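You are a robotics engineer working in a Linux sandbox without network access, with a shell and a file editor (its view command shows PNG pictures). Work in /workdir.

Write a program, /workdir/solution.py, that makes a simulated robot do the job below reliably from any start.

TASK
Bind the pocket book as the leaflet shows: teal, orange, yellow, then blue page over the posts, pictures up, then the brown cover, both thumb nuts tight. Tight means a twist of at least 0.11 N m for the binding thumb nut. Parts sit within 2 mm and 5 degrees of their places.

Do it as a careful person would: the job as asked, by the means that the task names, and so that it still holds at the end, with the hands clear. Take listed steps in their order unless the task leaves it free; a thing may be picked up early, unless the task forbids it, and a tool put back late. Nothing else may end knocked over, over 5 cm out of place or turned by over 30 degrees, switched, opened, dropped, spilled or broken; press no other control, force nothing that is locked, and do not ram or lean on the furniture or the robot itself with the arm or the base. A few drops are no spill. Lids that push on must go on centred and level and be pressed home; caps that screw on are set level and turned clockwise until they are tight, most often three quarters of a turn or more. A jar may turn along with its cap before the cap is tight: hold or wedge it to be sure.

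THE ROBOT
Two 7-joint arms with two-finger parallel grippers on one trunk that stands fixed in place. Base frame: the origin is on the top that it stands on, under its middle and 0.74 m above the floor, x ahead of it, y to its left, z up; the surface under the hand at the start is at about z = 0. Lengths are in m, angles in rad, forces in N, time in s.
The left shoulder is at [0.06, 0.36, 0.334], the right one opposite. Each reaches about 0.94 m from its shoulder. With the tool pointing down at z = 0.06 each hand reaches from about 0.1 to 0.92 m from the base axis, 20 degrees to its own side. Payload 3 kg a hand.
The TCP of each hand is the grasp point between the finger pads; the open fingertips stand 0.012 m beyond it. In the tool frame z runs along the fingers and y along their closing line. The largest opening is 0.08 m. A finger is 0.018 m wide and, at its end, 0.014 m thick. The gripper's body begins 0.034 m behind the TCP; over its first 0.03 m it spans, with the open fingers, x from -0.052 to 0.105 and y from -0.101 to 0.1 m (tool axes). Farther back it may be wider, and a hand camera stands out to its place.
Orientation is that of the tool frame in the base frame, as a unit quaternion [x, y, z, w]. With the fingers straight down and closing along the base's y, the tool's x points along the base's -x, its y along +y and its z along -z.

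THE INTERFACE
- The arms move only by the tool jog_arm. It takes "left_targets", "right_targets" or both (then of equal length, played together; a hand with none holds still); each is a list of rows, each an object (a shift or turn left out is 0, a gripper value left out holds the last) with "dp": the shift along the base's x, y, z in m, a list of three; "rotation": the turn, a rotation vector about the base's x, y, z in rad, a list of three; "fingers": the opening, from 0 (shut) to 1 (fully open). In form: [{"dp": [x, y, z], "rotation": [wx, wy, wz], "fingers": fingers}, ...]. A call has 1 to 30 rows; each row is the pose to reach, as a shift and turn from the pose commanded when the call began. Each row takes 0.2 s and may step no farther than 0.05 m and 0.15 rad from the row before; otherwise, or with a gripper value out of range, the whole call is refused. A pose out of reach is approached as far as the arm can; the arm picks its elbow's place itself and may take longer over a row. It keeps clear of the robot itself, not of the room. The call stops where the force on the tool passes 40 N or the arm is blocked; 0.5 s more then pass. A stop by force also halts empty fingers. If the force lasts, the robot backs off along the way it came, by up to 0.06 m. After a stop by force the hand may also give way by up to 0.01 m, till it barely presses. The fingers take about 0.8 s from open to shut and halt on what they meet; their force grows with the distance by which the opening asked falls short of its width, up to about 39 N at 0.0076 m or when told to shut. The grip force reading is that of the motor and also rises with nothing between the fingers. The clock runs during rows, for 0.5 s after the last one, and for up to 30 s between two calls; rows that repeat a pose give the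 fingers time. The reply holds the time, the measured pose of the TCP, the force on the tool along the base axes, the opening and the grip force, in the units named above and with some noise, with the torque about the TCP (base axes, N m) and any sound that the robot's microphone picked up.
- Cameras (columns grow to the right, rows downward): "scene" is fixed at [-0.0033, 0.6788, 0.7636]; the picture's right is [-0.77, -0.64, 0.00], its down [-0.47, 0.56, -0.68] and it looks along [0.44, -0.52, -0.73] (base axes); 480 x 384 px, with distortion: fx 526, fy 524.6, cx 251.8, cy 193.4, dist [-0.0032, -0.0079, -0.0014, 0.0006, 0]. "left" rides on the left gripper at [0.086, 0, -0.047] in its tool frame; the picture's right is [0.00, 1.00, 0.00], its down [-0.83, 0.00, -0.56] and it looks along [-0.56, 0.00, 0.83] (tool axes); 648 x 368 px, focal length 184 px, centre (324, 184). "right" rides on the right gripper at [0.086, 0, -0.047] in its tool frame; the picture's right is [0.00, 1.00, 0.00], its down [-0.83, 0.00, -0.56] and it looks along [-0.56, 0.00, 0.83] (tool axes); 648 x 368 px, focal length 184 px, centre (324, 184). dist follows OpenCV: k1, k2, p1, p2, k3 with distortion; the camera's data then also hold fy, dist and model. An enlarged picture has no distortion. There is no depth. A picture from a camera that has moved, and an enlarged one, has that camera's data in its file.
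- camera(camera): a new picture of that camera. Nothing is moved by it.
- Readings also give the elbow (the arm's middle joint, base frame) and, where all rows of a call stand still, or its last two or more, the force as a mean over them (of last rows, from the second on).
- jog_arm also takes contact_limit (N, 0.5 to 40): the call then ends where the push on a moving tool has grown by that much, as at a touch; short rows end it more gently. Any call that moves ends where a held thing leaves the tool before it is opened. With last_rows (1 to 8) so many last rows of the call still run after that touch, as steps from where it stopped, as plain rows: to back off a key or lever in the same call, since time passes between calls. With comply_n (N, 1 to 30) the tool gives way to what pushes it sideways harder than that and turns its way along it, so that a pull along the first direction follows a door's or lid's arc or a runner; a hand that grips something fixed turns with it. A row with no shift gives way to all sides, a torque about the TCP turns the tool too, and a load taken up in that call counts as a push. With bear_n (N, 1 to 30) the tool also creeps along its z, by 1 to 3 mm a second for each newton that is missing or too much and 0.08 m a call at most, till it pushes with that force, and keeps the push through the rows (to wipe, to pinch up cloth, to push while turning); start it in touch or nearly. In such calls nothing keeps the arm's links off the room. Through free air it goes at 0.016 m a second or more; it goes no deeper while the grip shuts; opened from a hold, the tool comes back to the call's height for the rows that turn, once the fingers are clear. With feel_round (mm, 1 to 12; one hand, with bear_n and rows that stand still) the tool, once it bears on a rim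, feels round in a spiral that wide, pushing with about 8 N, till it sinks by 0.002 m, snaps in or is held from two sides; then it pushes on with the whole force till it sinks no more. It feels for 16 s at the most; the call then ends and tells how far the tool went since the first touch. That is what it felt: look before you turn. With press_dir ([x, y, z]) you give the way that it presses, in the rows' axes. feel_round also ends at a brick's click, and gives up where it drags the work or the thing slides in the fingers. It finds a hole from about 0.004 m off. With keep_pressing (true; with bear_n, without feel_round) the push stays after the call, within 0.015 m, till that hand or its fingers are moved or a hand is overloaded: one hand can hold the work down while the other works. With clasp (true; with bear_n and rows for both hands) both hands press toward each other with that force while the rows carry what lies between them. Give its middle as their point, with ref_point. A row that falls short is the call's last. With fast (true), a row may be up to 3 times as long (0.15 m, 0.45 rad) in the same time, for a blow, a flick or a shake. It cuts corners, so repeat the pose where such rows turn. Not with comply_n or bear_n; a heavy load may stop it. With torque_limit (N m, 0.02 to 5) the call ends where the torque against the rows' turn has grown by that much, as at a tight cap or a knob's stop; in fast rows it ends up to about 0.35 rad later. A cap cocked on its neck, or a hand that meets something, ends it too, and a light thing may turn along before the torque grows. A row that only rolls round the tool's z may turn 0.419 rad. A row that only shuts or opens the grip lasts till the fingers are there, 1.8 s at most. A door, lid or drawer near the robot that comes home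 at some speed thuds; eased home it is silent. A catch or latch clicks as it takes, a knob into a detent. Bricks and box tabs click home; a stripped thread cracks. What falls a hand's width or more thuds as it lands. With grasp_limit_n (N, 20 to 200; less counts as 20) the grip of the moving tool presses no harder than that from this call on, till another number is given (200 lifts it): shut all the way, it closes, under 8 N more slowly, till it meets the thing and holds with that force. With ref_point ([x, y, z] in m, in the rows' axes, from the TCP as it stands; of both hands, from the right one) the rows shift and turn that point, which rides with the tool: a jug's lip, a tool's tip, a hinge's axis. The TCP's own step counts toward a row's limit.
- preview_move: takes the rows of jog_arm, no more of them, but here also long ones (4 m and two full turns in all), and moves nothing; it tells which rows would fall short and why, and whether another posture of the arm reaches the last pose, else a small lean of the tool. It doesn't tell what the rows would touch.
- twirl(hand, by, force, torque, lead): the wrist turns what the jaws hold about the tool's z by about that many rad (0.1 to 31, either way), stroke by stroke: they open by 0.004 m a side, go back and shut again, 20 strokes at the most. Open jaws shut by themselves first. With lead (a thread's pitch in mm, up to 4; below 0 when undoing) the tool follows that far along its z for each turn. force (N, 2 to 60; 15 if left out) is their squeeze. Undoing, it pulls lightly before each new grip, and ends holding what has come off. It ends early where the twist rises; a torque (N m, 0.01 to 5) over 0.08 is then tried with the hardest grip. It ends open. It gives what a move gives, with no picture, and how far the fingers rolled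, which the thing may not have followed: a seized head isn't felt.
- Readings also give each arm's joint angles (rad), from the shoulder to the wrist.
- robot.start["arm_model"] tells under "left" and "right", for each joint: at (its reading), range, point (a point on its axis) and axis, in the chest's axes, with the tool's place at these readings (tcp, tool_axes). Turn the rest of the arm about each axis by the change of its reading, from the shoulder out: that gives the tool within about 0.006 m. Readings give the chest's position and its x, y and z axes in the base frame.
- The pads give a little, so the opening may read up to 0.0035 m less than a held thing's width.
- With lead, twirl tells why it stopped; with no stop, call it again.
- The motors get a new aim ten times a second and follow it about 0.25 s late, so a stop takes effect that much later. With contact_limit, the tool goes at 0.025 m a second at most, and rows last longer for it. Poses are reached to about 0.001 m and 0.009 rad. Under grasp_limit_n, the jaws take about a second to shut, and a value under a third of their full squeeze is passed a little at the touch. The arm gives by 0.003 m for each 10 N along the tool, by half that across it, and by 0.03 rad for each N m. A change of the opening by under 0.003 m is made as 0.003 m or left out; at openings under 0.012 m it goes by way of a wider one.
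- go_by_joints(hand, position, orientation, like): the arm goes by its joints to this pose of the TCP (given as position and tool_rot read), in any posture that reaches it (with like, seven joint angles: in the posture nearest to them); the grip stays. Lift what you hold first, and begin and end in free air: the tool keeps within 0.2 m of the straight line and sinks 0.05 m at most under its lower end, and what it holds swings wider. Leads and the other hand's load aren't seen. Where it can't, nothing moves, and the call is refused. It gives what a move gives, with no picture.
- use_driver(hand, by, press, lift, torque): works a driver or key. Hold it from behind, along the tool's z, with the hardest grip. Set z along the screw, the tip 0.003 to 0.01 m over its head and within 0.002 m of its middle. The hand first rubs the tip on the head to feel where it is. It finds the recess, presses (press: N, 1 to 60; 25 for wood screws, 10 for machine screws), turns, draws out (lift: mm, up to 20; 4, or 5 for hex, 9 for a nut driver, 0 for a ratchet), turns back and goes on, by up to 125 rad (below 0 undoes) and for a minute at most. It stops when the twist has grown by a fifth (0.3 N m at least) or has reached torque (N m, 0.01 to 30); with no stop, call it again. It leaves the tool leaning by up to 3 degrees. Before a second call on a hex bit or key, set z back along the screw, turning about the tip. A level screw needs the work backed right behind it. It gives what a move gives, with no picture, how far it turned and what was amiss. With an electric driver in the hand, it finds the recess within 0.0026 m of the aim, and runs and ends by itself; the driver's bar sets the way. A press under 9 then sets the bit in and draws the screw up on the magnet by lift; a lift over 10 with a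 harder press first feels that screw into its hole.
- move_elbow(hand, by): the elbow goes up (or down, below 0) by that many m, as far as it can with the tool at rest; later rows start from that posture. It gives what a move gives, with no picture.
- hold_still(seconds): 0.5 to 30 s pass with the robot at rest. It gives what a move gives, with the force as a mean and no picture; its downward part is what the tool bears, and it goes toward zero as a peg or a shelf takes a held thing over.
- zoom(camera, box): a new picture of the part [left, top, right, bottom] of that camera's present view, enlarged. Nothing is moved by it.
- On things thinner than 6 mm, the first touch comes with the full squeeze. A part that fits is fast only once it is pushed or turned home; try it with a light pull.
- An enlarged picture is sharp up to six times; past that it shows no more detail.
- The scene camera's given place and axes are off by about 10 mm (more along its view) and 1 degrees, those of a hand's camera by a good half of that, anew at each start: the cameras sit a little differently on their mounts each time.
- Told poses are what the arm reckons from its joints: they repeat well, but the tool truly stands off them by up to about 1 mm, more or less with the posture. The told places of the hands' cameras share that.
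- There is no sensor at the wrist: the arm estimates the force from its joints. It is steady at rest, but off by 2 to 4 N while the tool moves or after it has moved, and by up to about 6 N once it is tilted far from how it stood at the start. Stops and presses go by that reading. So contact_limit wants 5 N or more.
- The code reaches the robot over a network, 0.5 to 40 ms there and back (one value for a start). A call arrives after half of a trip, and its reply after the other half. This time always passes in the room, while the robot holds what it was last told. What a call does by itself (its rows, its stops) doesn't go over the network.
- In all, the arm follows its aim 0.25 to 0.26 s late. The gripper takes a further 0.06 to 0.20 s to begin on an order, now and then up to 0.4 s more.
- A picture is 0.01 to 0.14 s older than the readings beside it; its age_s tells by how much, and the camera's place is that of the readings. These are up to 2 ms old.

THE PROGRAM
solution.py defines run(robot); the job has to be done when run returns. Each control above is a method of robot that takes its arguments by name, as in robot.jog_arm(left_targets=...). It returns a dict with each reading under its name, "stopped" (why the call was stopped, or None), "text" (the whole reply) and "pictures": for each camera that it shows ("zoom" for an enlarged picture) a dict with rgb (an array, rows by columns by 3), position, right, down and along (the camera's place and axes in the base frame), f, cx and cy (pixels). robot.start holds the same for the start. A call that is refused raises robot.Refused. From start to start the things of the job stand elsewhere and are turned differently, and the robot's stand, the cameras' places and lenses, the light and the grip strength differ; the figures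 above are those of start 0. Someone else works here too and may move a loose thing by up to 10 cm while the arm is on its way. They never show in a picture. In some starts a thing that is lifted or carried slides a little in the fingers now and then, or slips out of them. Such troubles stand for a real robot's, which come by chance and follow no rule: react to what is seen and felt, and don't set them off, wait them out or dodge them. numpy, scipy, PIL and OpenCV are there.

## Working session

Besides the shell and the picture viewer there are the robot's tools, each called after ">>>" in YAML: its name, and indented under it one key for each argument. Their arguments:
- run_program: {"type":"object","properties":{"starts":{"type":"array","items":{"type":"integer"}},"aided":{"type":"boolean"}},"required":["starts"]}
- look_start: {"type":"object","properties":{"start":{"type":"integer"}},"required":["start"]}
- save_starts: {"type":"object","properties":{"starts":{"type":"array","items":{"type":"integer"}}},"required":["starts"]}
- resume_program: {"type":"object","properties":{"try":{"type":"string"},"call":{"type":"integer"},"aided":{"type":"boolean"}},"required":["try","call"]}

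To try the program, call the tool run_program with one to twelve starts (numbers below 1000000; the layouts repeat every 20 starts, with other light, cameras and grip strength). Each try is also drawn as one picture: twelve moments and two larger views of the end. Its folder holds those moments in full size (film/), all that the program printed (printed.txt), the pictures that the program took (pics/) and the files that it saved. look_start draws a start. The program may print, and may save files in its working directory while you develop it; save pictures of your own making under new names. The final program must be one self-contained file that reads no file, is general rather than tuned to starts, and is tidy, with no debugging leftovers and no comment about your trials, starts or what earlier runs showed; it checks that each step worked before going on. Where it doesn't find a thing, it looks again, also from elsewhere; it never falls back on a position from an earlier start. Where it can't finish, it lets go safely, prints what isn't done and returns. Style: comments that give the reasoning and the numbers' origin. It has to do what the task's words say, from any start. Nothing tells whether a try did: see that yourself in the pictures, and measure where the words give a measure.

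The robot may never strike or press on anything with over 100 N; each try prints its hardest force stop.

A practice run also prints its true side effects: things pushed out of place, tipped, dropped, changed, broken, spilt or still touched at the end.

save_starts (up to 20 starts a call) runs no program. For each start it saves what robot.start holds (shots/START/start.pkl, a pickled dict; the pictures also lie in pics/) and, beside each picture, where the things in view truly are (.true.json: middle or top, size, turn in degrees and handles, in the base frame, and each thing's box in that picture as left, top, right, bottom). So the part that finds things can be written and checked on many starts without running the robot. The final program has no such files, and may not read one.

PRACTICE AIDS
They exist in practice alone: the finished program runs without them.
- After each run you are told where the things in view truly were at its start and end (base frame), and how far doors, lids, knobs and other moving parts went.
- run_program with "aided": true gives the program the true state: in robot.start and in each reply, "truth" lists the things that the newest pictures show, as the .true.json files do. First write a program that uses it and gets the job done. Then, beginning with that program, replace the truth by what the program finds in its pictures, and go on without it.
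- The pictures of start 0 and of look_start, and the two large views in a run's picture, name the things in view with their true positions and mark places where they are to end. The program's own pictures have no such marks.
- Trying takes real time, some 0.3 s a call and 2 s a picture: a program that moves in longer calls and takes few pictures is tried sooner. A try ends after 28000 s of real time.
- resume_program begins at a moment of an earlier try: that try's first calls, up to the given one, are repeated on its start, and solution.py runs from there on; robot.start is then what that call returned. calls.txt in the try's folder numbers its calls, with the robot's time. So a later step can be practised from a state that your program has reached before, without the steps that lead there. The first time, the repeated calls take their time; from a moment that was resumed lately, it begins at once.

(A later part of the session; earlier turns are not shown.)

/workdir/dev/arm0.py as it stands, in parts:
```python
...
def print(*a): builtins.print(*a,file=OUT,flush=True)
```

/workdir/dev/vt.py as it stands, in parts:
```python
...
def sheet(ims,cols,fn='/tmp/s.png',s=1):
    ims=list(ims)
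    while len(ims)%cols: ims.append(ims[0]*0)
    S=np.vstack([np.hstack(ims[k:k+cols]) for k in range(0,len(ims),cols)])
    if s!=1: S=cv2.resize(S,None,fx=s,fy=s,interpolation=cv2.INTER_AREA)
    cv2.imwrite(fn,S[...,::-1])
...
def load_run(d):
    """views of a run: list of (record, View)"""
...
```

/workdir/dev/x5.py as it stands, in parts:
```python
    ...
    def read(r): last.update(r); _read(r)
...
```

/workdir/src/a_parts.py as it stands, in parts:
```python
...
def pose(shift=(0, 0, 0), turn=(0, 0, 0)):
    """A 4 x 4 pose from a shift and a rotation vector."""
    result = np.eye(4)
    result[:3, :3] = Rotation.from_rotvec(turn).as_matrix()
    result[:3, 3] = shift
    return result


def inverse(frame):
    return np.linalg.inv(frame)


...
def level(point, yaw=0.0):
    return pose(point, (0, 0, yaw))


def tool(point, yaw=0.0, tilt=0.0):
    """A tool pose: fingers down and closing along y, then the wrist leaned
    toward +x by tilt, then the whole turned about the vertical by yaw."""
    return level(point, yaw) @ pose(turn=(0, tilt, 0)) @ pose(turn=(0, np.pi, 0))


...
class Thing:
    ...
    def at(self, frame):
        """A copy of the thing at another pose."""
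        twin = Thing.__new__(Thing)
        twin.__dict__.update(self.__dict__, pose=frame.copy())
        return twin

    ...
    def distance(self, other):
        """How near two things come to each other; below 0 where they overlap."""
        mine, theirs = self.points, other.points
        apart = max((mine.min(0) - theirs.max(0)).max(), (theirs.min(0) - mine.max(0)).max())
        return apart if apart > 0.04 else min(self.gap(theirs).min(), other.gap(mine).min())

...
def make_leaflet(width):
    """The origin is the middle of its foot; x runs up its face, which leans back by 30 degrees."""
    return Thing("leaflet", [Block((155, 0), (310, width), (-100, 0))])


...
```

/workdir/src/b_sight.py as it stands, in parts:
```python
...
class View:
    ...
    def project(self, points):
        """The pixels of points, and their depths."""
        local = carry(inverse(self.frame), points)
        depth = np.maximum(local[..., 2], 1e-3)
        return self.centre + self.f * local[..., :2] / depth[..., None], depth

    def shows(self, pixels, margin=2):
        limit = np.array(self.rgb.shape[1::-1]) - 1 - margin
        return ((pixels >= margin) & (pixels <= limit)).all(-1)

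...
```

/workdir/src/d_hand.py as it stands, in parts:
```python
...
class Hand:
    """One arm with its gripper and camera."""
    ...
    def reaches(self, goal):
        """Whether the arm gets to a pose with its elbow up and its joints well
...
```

View /workdir/runs/034_start9/film.png

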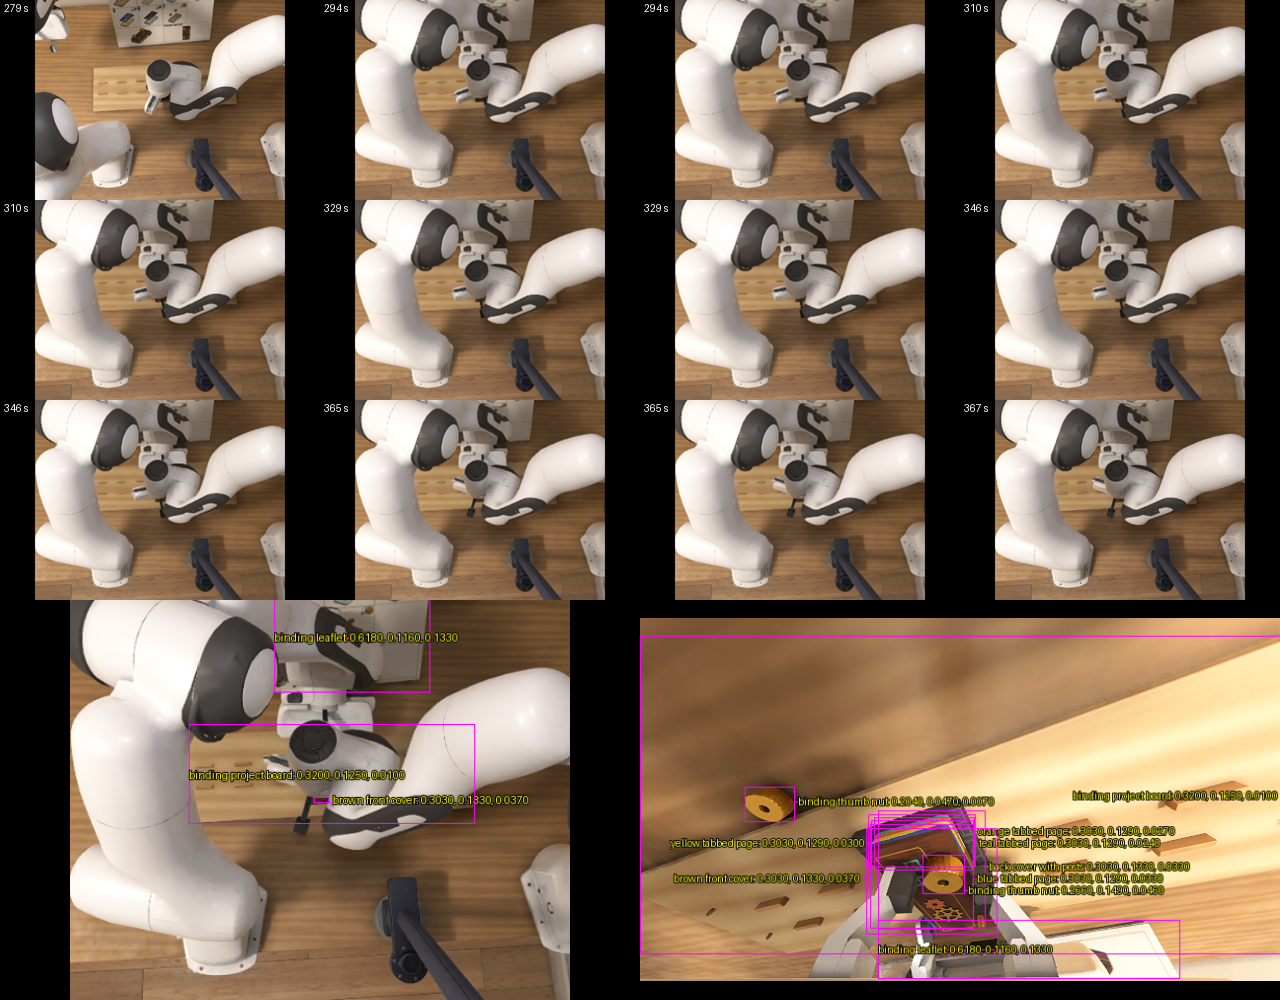

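```bash
cd /workdir
grep -h "STAGE pages" runs/025_*/dbg.txt | cut -c1-150; cat > dev/t11.py <<'EOF'
exec(open('dev/vt.py').read())
import json
for f in ('d_hand','e_bench'): exec(open('src/%s.py'%f).read())
st=pickle.load(open('shots/0/start.pkl','rb'))
rb=types.SimpleNamespace(start=st); L,R=Hand(rb,'left'),Hand(rb,'right')
for k in range(20):
    T=[t for f in sorted(glob.glob('shots/%d/pics/*.true.json'%k)) for t in (lambda j: j if isinstance(j,list) else j.get('things',j))(json.load(open(f)))]
    if k==0: print([t for t in T if 'leaflet' in t['name']][0])
    lf=[t for t in T if 'leaflet' in t['name']][0]; b=[t for t in T if 'project board' in t['name']][0]
    print(k,np.round(b['centre'][:2],3),b['yaw'],'leaflet',np.round(np.array(lf['centre'])-[*b['centre'][:2],0],3),lf['yaw'])
EOF
python3 dev/t11.py 2>&1 | tail -24 | cut -c1-330
```

```text
 15  21.6 STAGE pages leaflet@[509.4  62.5   0.    0.  -60.    0. ] err[ -99.9  -10.5 -132.2] yaw -1.0 tilt 60/0 cpu 20
 15  22.4 STAGE pages leaflet@[507.5 129.3   0.    1.6 -60.    2.7] err[ -97.5   -5.8 -132.2] yaw -1.0 tilt 60/0 cpu 20
 15  21.6 STAGE pages leaflet@[473.6 168.1   0.    0.  -60.    0. ] err[-104.7   -2.9 -132.2] yaw 1.0 tilt 60/0 cpu 19
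 15  21.6 STAGE pages leaflet@[528.2  61.3   0.    1.  -60.    1.8] err[ -91.   -58.8 -132.2] yaw 0.0 tilt 60/0 cpu 20
{'name': 'binding leaflet', 'centre': [0.608, 0.069, 0.133], 'size': [0.42, 0.193, 0.265], 'yaw': -89.0, 'tilt': 0, 'foot_top_z': [0.0, 0.265], 'box': [0, 75, 308, 276]}
0 [0.32 0.12] -90.0 leaflet [ 0.29 -0.06  0.13] -89.0
Traceback (most recent call last):
  File "/workdir/dev/t11.py", line 9, in <module>
    lf=[t for t in T if 'leaflet' in t['name']][0]; b=[t for t in T if 'project board' in t['name']][0]
                                                      ~~~~~~~~~~~~~~~~~~~~~~~~~~~~~~~~~~~~~~~~~~~~~~^^^
IndexError: list index out of range
```

```bash
cd /workdir; cat > dev/t11.py <<'EOF'
exec(open('dev/vt.py').read())
import json
for f in ('d_hand','e_bench'): exec(open('src/%s.py'%f).read())
st=pickle.load(open('shots/0/start.pkl','rb'))
rb=types.SimpleNamespace(start=st); L,R=Hand(rb,'left'),Hand(rb,'right')
for k in range(20):
    T=[t for f in sorted(glob.glob('shots/%d/pics/*.true.json'%k)) for t in (lambda j: j if isinstance(j,list) else j.get('things',j))(json.load(open(f)))]
    lf=[t for t in T if 'leaflet' in t['name']]; b=[t for t in T if 'project board' in t['name'] or 'back' in t['name']]
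    if not lf or not b: print(k,'?'); continue
    lf,b=lf[0],b[0]; C=np.array([*b['centre'][:2],0.019])
    leaf=make_leaflet(420).at(level((*lf['centre'][:2],0),np.radians(lf['yaw']+90))@pose((-0.0965,0,0),(0,-np.pi/3,0)))
    out=[]
    for phi,sh in [(.3,-.01),(.5,-.01),(.5,0),(.7,0)]:
        B=level(C+(sh,0,0),phi); H=B@tool((.055,-.004,.0165),0,.9)
        ok=[L.reaches(H),L.reaches(level(C,phi)@pose((.02,.2,.15))@inverse(level(C,phi))@H)]+[R.reaches(B@tool((-.038,.016,.0385),a)) for a in (-.53,.53)]+[R.reaches(B@tool((0,0,.015),a)) for a in (0,np.pi)]
        out.append('%3.0f %s'%(L.palm.at(H).distance(leaf)*1000,''.join('.' if o else 'X' for o in ok)))
    print(k,np.round(C[:2],3),b['yaw'],'leaflet',np.round((np.array(lf['centre'])-C)[:2]*1000),lf['yaw'],'|',' | '.join(out))
EOF
python3 dev/t11.py 2>&1 | tail -24 | cut -c1-330
```

```text
0 [0.32 0.12] -90.0 leaflet [288. -56.] -89.0 | -21 ...... |  -5 ...... | -14 ...... |  11 ......
1 [0.32 0.17] -90.0 leaflet [284. -44.] -86.0 | -30 ...... | -16 ...... | -25 ...... |  -2 ......
2 [0.32 0.13] -89.0 leaflet [282. -43.] -93.0 | -19 ...... |  -1 ...... |  -9 ...... |  18 ......
3 [0.32 0.12] -90.0 leaflet [303. -40.] -87.0 | -11 ...... |   3 ...... |  -6 ...... |  17 ......
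4 [0.27 0.07] -90.0 leaflet [294. -13.] -89.0 | -15 ...... |   0 X..... |  -8 ...... |  16 XX....
5 [0.32 0.11] -89.0 leaflet [284. -23.] -91.0 | -21 ...... |  -4 ...... | -13 ...... |  13 X.....
6 [0.27 0.03] -90.0 leaflet [296.  34.] -92.0 | -11 ...... |   7 X..... |  -2 X..... |  24 XX....
7 [0.32 0.23] -90.0 leaflet [303. 131.] -90.0 |  -6 ...... |  10 ...... |   2 ...... |  26 ......
8 [0.27 0.17] -90.0 leaflet [285.  29.] -94.0 | -19 ...... |   0 ...... |  -9 ...... |  19 ......
9 [0.32 0.12] -90.0 leaflet [298.  -9.] -88.0 | -13 ...... |   2 ...... |  -7 ...... |  17 ......
10 [0.32 0.12] -90.0 leaflet [290. -58.] -90.0 | -18 ...... |  -1 ...... | -10 ...... |  16 ......
11 [0.32 0.12] -90.0 leaflet [291.  -9.] -92.0 | -14 ...... |   4 ...... |  -5 ...... |  21 ......
12 [0.27 0.07] -90.0 leaflet [307. -48.] -91.0 |  -1 ...... |  16 X..... |   8 ...... |  33 XX....
13 [0.32 0.12] -90.0 leaflet [295. -77.] -87.0 | -20 ...... |  -6 ...... | -14 ...... |  18 ......
14 [0.32 0.17] -90.0 leaflet [305. 103.] -90.0 |  -5 ...... |  12 ...... |   3 ...... |  28 ......
15 [0.32 0.07] -90.0 leaflet [285. -56.] -94.0 | -14 ...... |   5 ...... |  -3 ...... |  24 X.....
16 [0.32 0.03] -90.0 leaflet [302.   4.] -91.0 |  -6 ...... |  11 ...... |   3 ...... |  28 X.....
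17 [0.27 0.17] -90.0 leaflet [305.  -5.] -91.0 |  -3 ...... |  14 ...... |   5 ...... |  31 ......
18 [0.32 0.17] -90.0 leaflet [294.  -9.] -88.0 | -17 ...... |  -1 ...... | -10 ...... |  13 ......
19 [0.32 0.12] -90.0 leaflet [293.  45.] -88.0 | -16 ...... |  -1 ...... |  -9 ...... |  14 ......
```

```bash
cd /workdir; cat > dev/t12.py <<'EOF'
exec(open('dev/vt.py').read())
R=load_run('runs/025_start17')
ims=[]
for r,v in R:
    px,d=v.project(np.array([[0.08,0,0.02]]))
    if v.shows(px,30).all() and d[0]>0.05: ims.append((r,v)); print(r['call'],r['side'],px,d,v.f)
out=[]
for r,v in ims[:4]:
    im=v.rgb.astype(np.uint8).copy()
    for z,c in [(0,(0,255,0)),(0.05,(255,0,0))]:
        P=np.array([[x,y,z] for x in (0,.05,.1) for y in (-.03,0,.03)]); 
        for q in v.project(P)[0]: cv2.circle(im,tuple(np.round(q).astype(int)),2,c,-1)
    out.append(im)
sheet(out,2)
EOF
python3 dev/t12.py
```

```text
100 right [[380.55  42.16]] [0.39] 183.7
113 right [[312.02  50.96]] [0.39] 183.7
```

View /tmp/s.png

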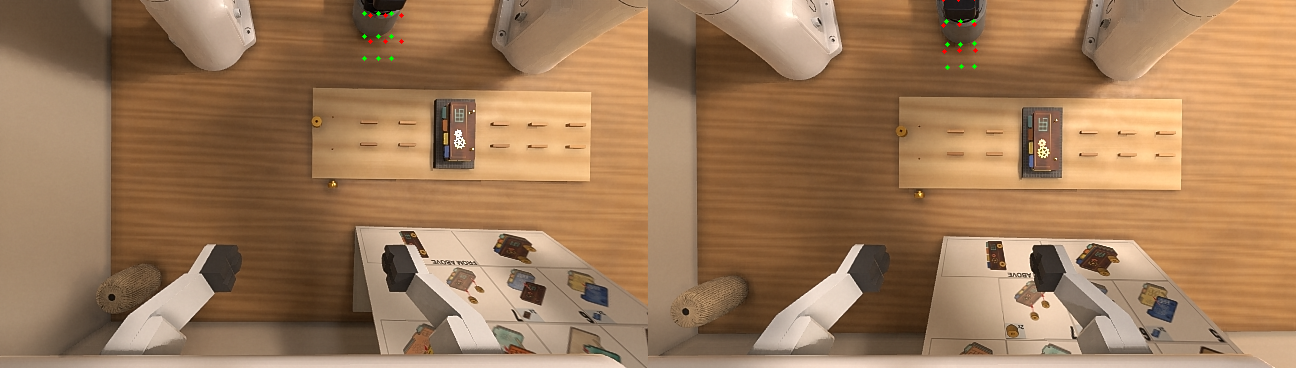

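```bash
cd /workdir; cp -r src dev/src_v1; grep -h -i "short\|reach" runs/026*/dbg.txt | head -4 | cut -c1-420; grep -n "SETBACK\| move " runs/025_start17/dbg.txt | cut -c1-230 | head -20
```

```text
 31  41.0 PREVIEW {'stopped': None, 'text': 'right hand would fall short: row 11, 12 (row 11: the arm would meet the other arm; short by 0.001 m and 0.14 rad; no clear posture reaches the last pose from here; it does with the tool turned by [0.227, -0.07, 0.087] rad about the base axes)', 'right hand would fall short': 'row 11, 12 (row 11: the arm would meet the other arm; short by 0.001 m and 0.14 rad; no clear post
right hand out of reach, approached as far as the arm can: row 11 (row 11: the arm would meet the other arm; short by 0.001 m and 0.14 rad)
 33  44.8 short [236.   198.7  125.1  166.04 -48.99  24.5 ] [ 1.58  0.47 -0.26  2.   -0.22  0.8  -1.07] [ 0.08 -0.15  0.58]
89:143 194.0    move right at [233.4  187.7   59.7  159.27  83.86  -0.18] miss [-0.22 -0.02  1.81] F [-0.5  1.   0.7] stopped in row 7 (right hand): the force on the tool changed by as much as was asked; the commanded pose now l
253:383 471.7 SETBACK the nut doesn't get tight
254:388 477.0    move right at [250.4  192.4   91.1  171.64 -27.37  31.08] miss [14.25 -8.53  5.2 ] F [0.7 0.5 0.3] None
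255:388 477.0 SETBACK the right hand fell short of its goal
256:390 478.4    move right at [250.5  192.5   91.1  171.64 -27.37  31.08] miss [ 14.35  -8.43 -34.8 ] F [0.7 0.7 0.2] None
257:391 479.4    move right at [250.3  193.    53.   171.56 -27.36  30.89] miss [ 14.15  -7.93 -32.9 ] F [0.4 2.3 3. ] None
258:391 479.4 SETBACK the right hand fell short of its goal
259:393 481.2    move right at [250.8  191.7   91.3  171.64 -27.37  31.08] miss [ 14.65  -9.23 -34.6 ] F [ 1.2  1.  -0.7] None
260:394 482.3    move right at [250.2  191.3   52.7  171.04 -27.3   31.18] miss [ 14.05  -9.63 -33.2 ] F [-0.1  0.8  0.7] stopped in row 2 (right hand): the force on the tool passed its limit at 40 N (the readings are from after t
261:394 482.3 SETBACK the right hand was stopped: stopped in row 2 (right hand): the force on the tool passed its limit at 40 N (the readings are from after the stop); the commanded pose is now the measured one
264:403 494.0    move right at [ 242.    224.9    93.7   114.25 -113.92   23.9 ] miss [ -0.04 -10.51   5.13] F [0.1 0.  0.7] None
265:403 494.0 SETBACK the right hand fell short of its goal
266:405 496.1    move right at [ 241.9   225.6   133.7   114.33 -114.     23.92] miss [-0.14 -9.81  5.13] F [-0.8  0.6  0.5] None
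267:406 497.3    move right at [ 279.    207.1    91.3   114.25 -113.92   23.9 ] miss [ -0.03 -10.44   5.26] F [-1.1  0.2  0.2] None
268:406 497.3 SETBACK the right hand fell short of its goal
269:408 499.4    move right at [ 279.1   206.8   131.2   114.23 -113.9    24.07] miss [  0.07 -10.74   5.16] F [-0.9  0.5 -0.5] None
270:409 500.5    move right at [ 278.6   207.6    91.    114.23 -113.9    24.07] miss [-0.43 -9.94  4.96] F [-0.1  0.6  1.4] None
271:409 500.5 SETBACK the right hand fell short of its goal
272:411 502.5    move right at [ 278.5   207.1   130.9   114.23 -113.9    24.07] miss [ -0.53 -10.44   4.86] F [ 0.2  0.8 -1.7] None
273:412 505.5    move right at [ 373.5   -82.6   315.4    59.97 -165.81    2.12] miss [ -76.5  217.4 -134.6] F [-1.5  0.1  0.3] stopped in row 11 (right hand): the arm was blocked (forearm on something outside); the commanded pose
```

```bash
cd /workdir; ls; ls dev src; wc -l src/*.py
```

```text
dev
pics
runs
shots
solution.py
src
start0
dev:
arm0.py
build.py
cal007.pkl
coll.py
e10.py
e11.py
e12.py
e13.py
e14.py
e15.py
e16.py
e17.py
e18.py
e19.py
e20.py
e4.py
e5.py
e6.py
e7.py
e8.py
e9.py
hooks.py
kin.py
search.py
search2.py
sheet.py
src_v1
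t1.py
t10.py
t11.py
t12.py
t2.py
t3.py
t4.py
t5.py
t6.py
t7.py
t8.py
t9.py
vt.py
x1.py
x2.py
x3.py
x4.py
x5.py
x6.py
x7.py
x8.py
x_nuts.py

src:
a_parts.py
b_sight.py
c_search.py
d_hand.py
e_bench.py
f_job.py
  280 src/a_parts.py
  131 src/b_sight.py
  149 src/c_search.py
  165 src/d_hand.py
  297 src/e_bench.py
  486 src/f_job.py
 1508 total
```

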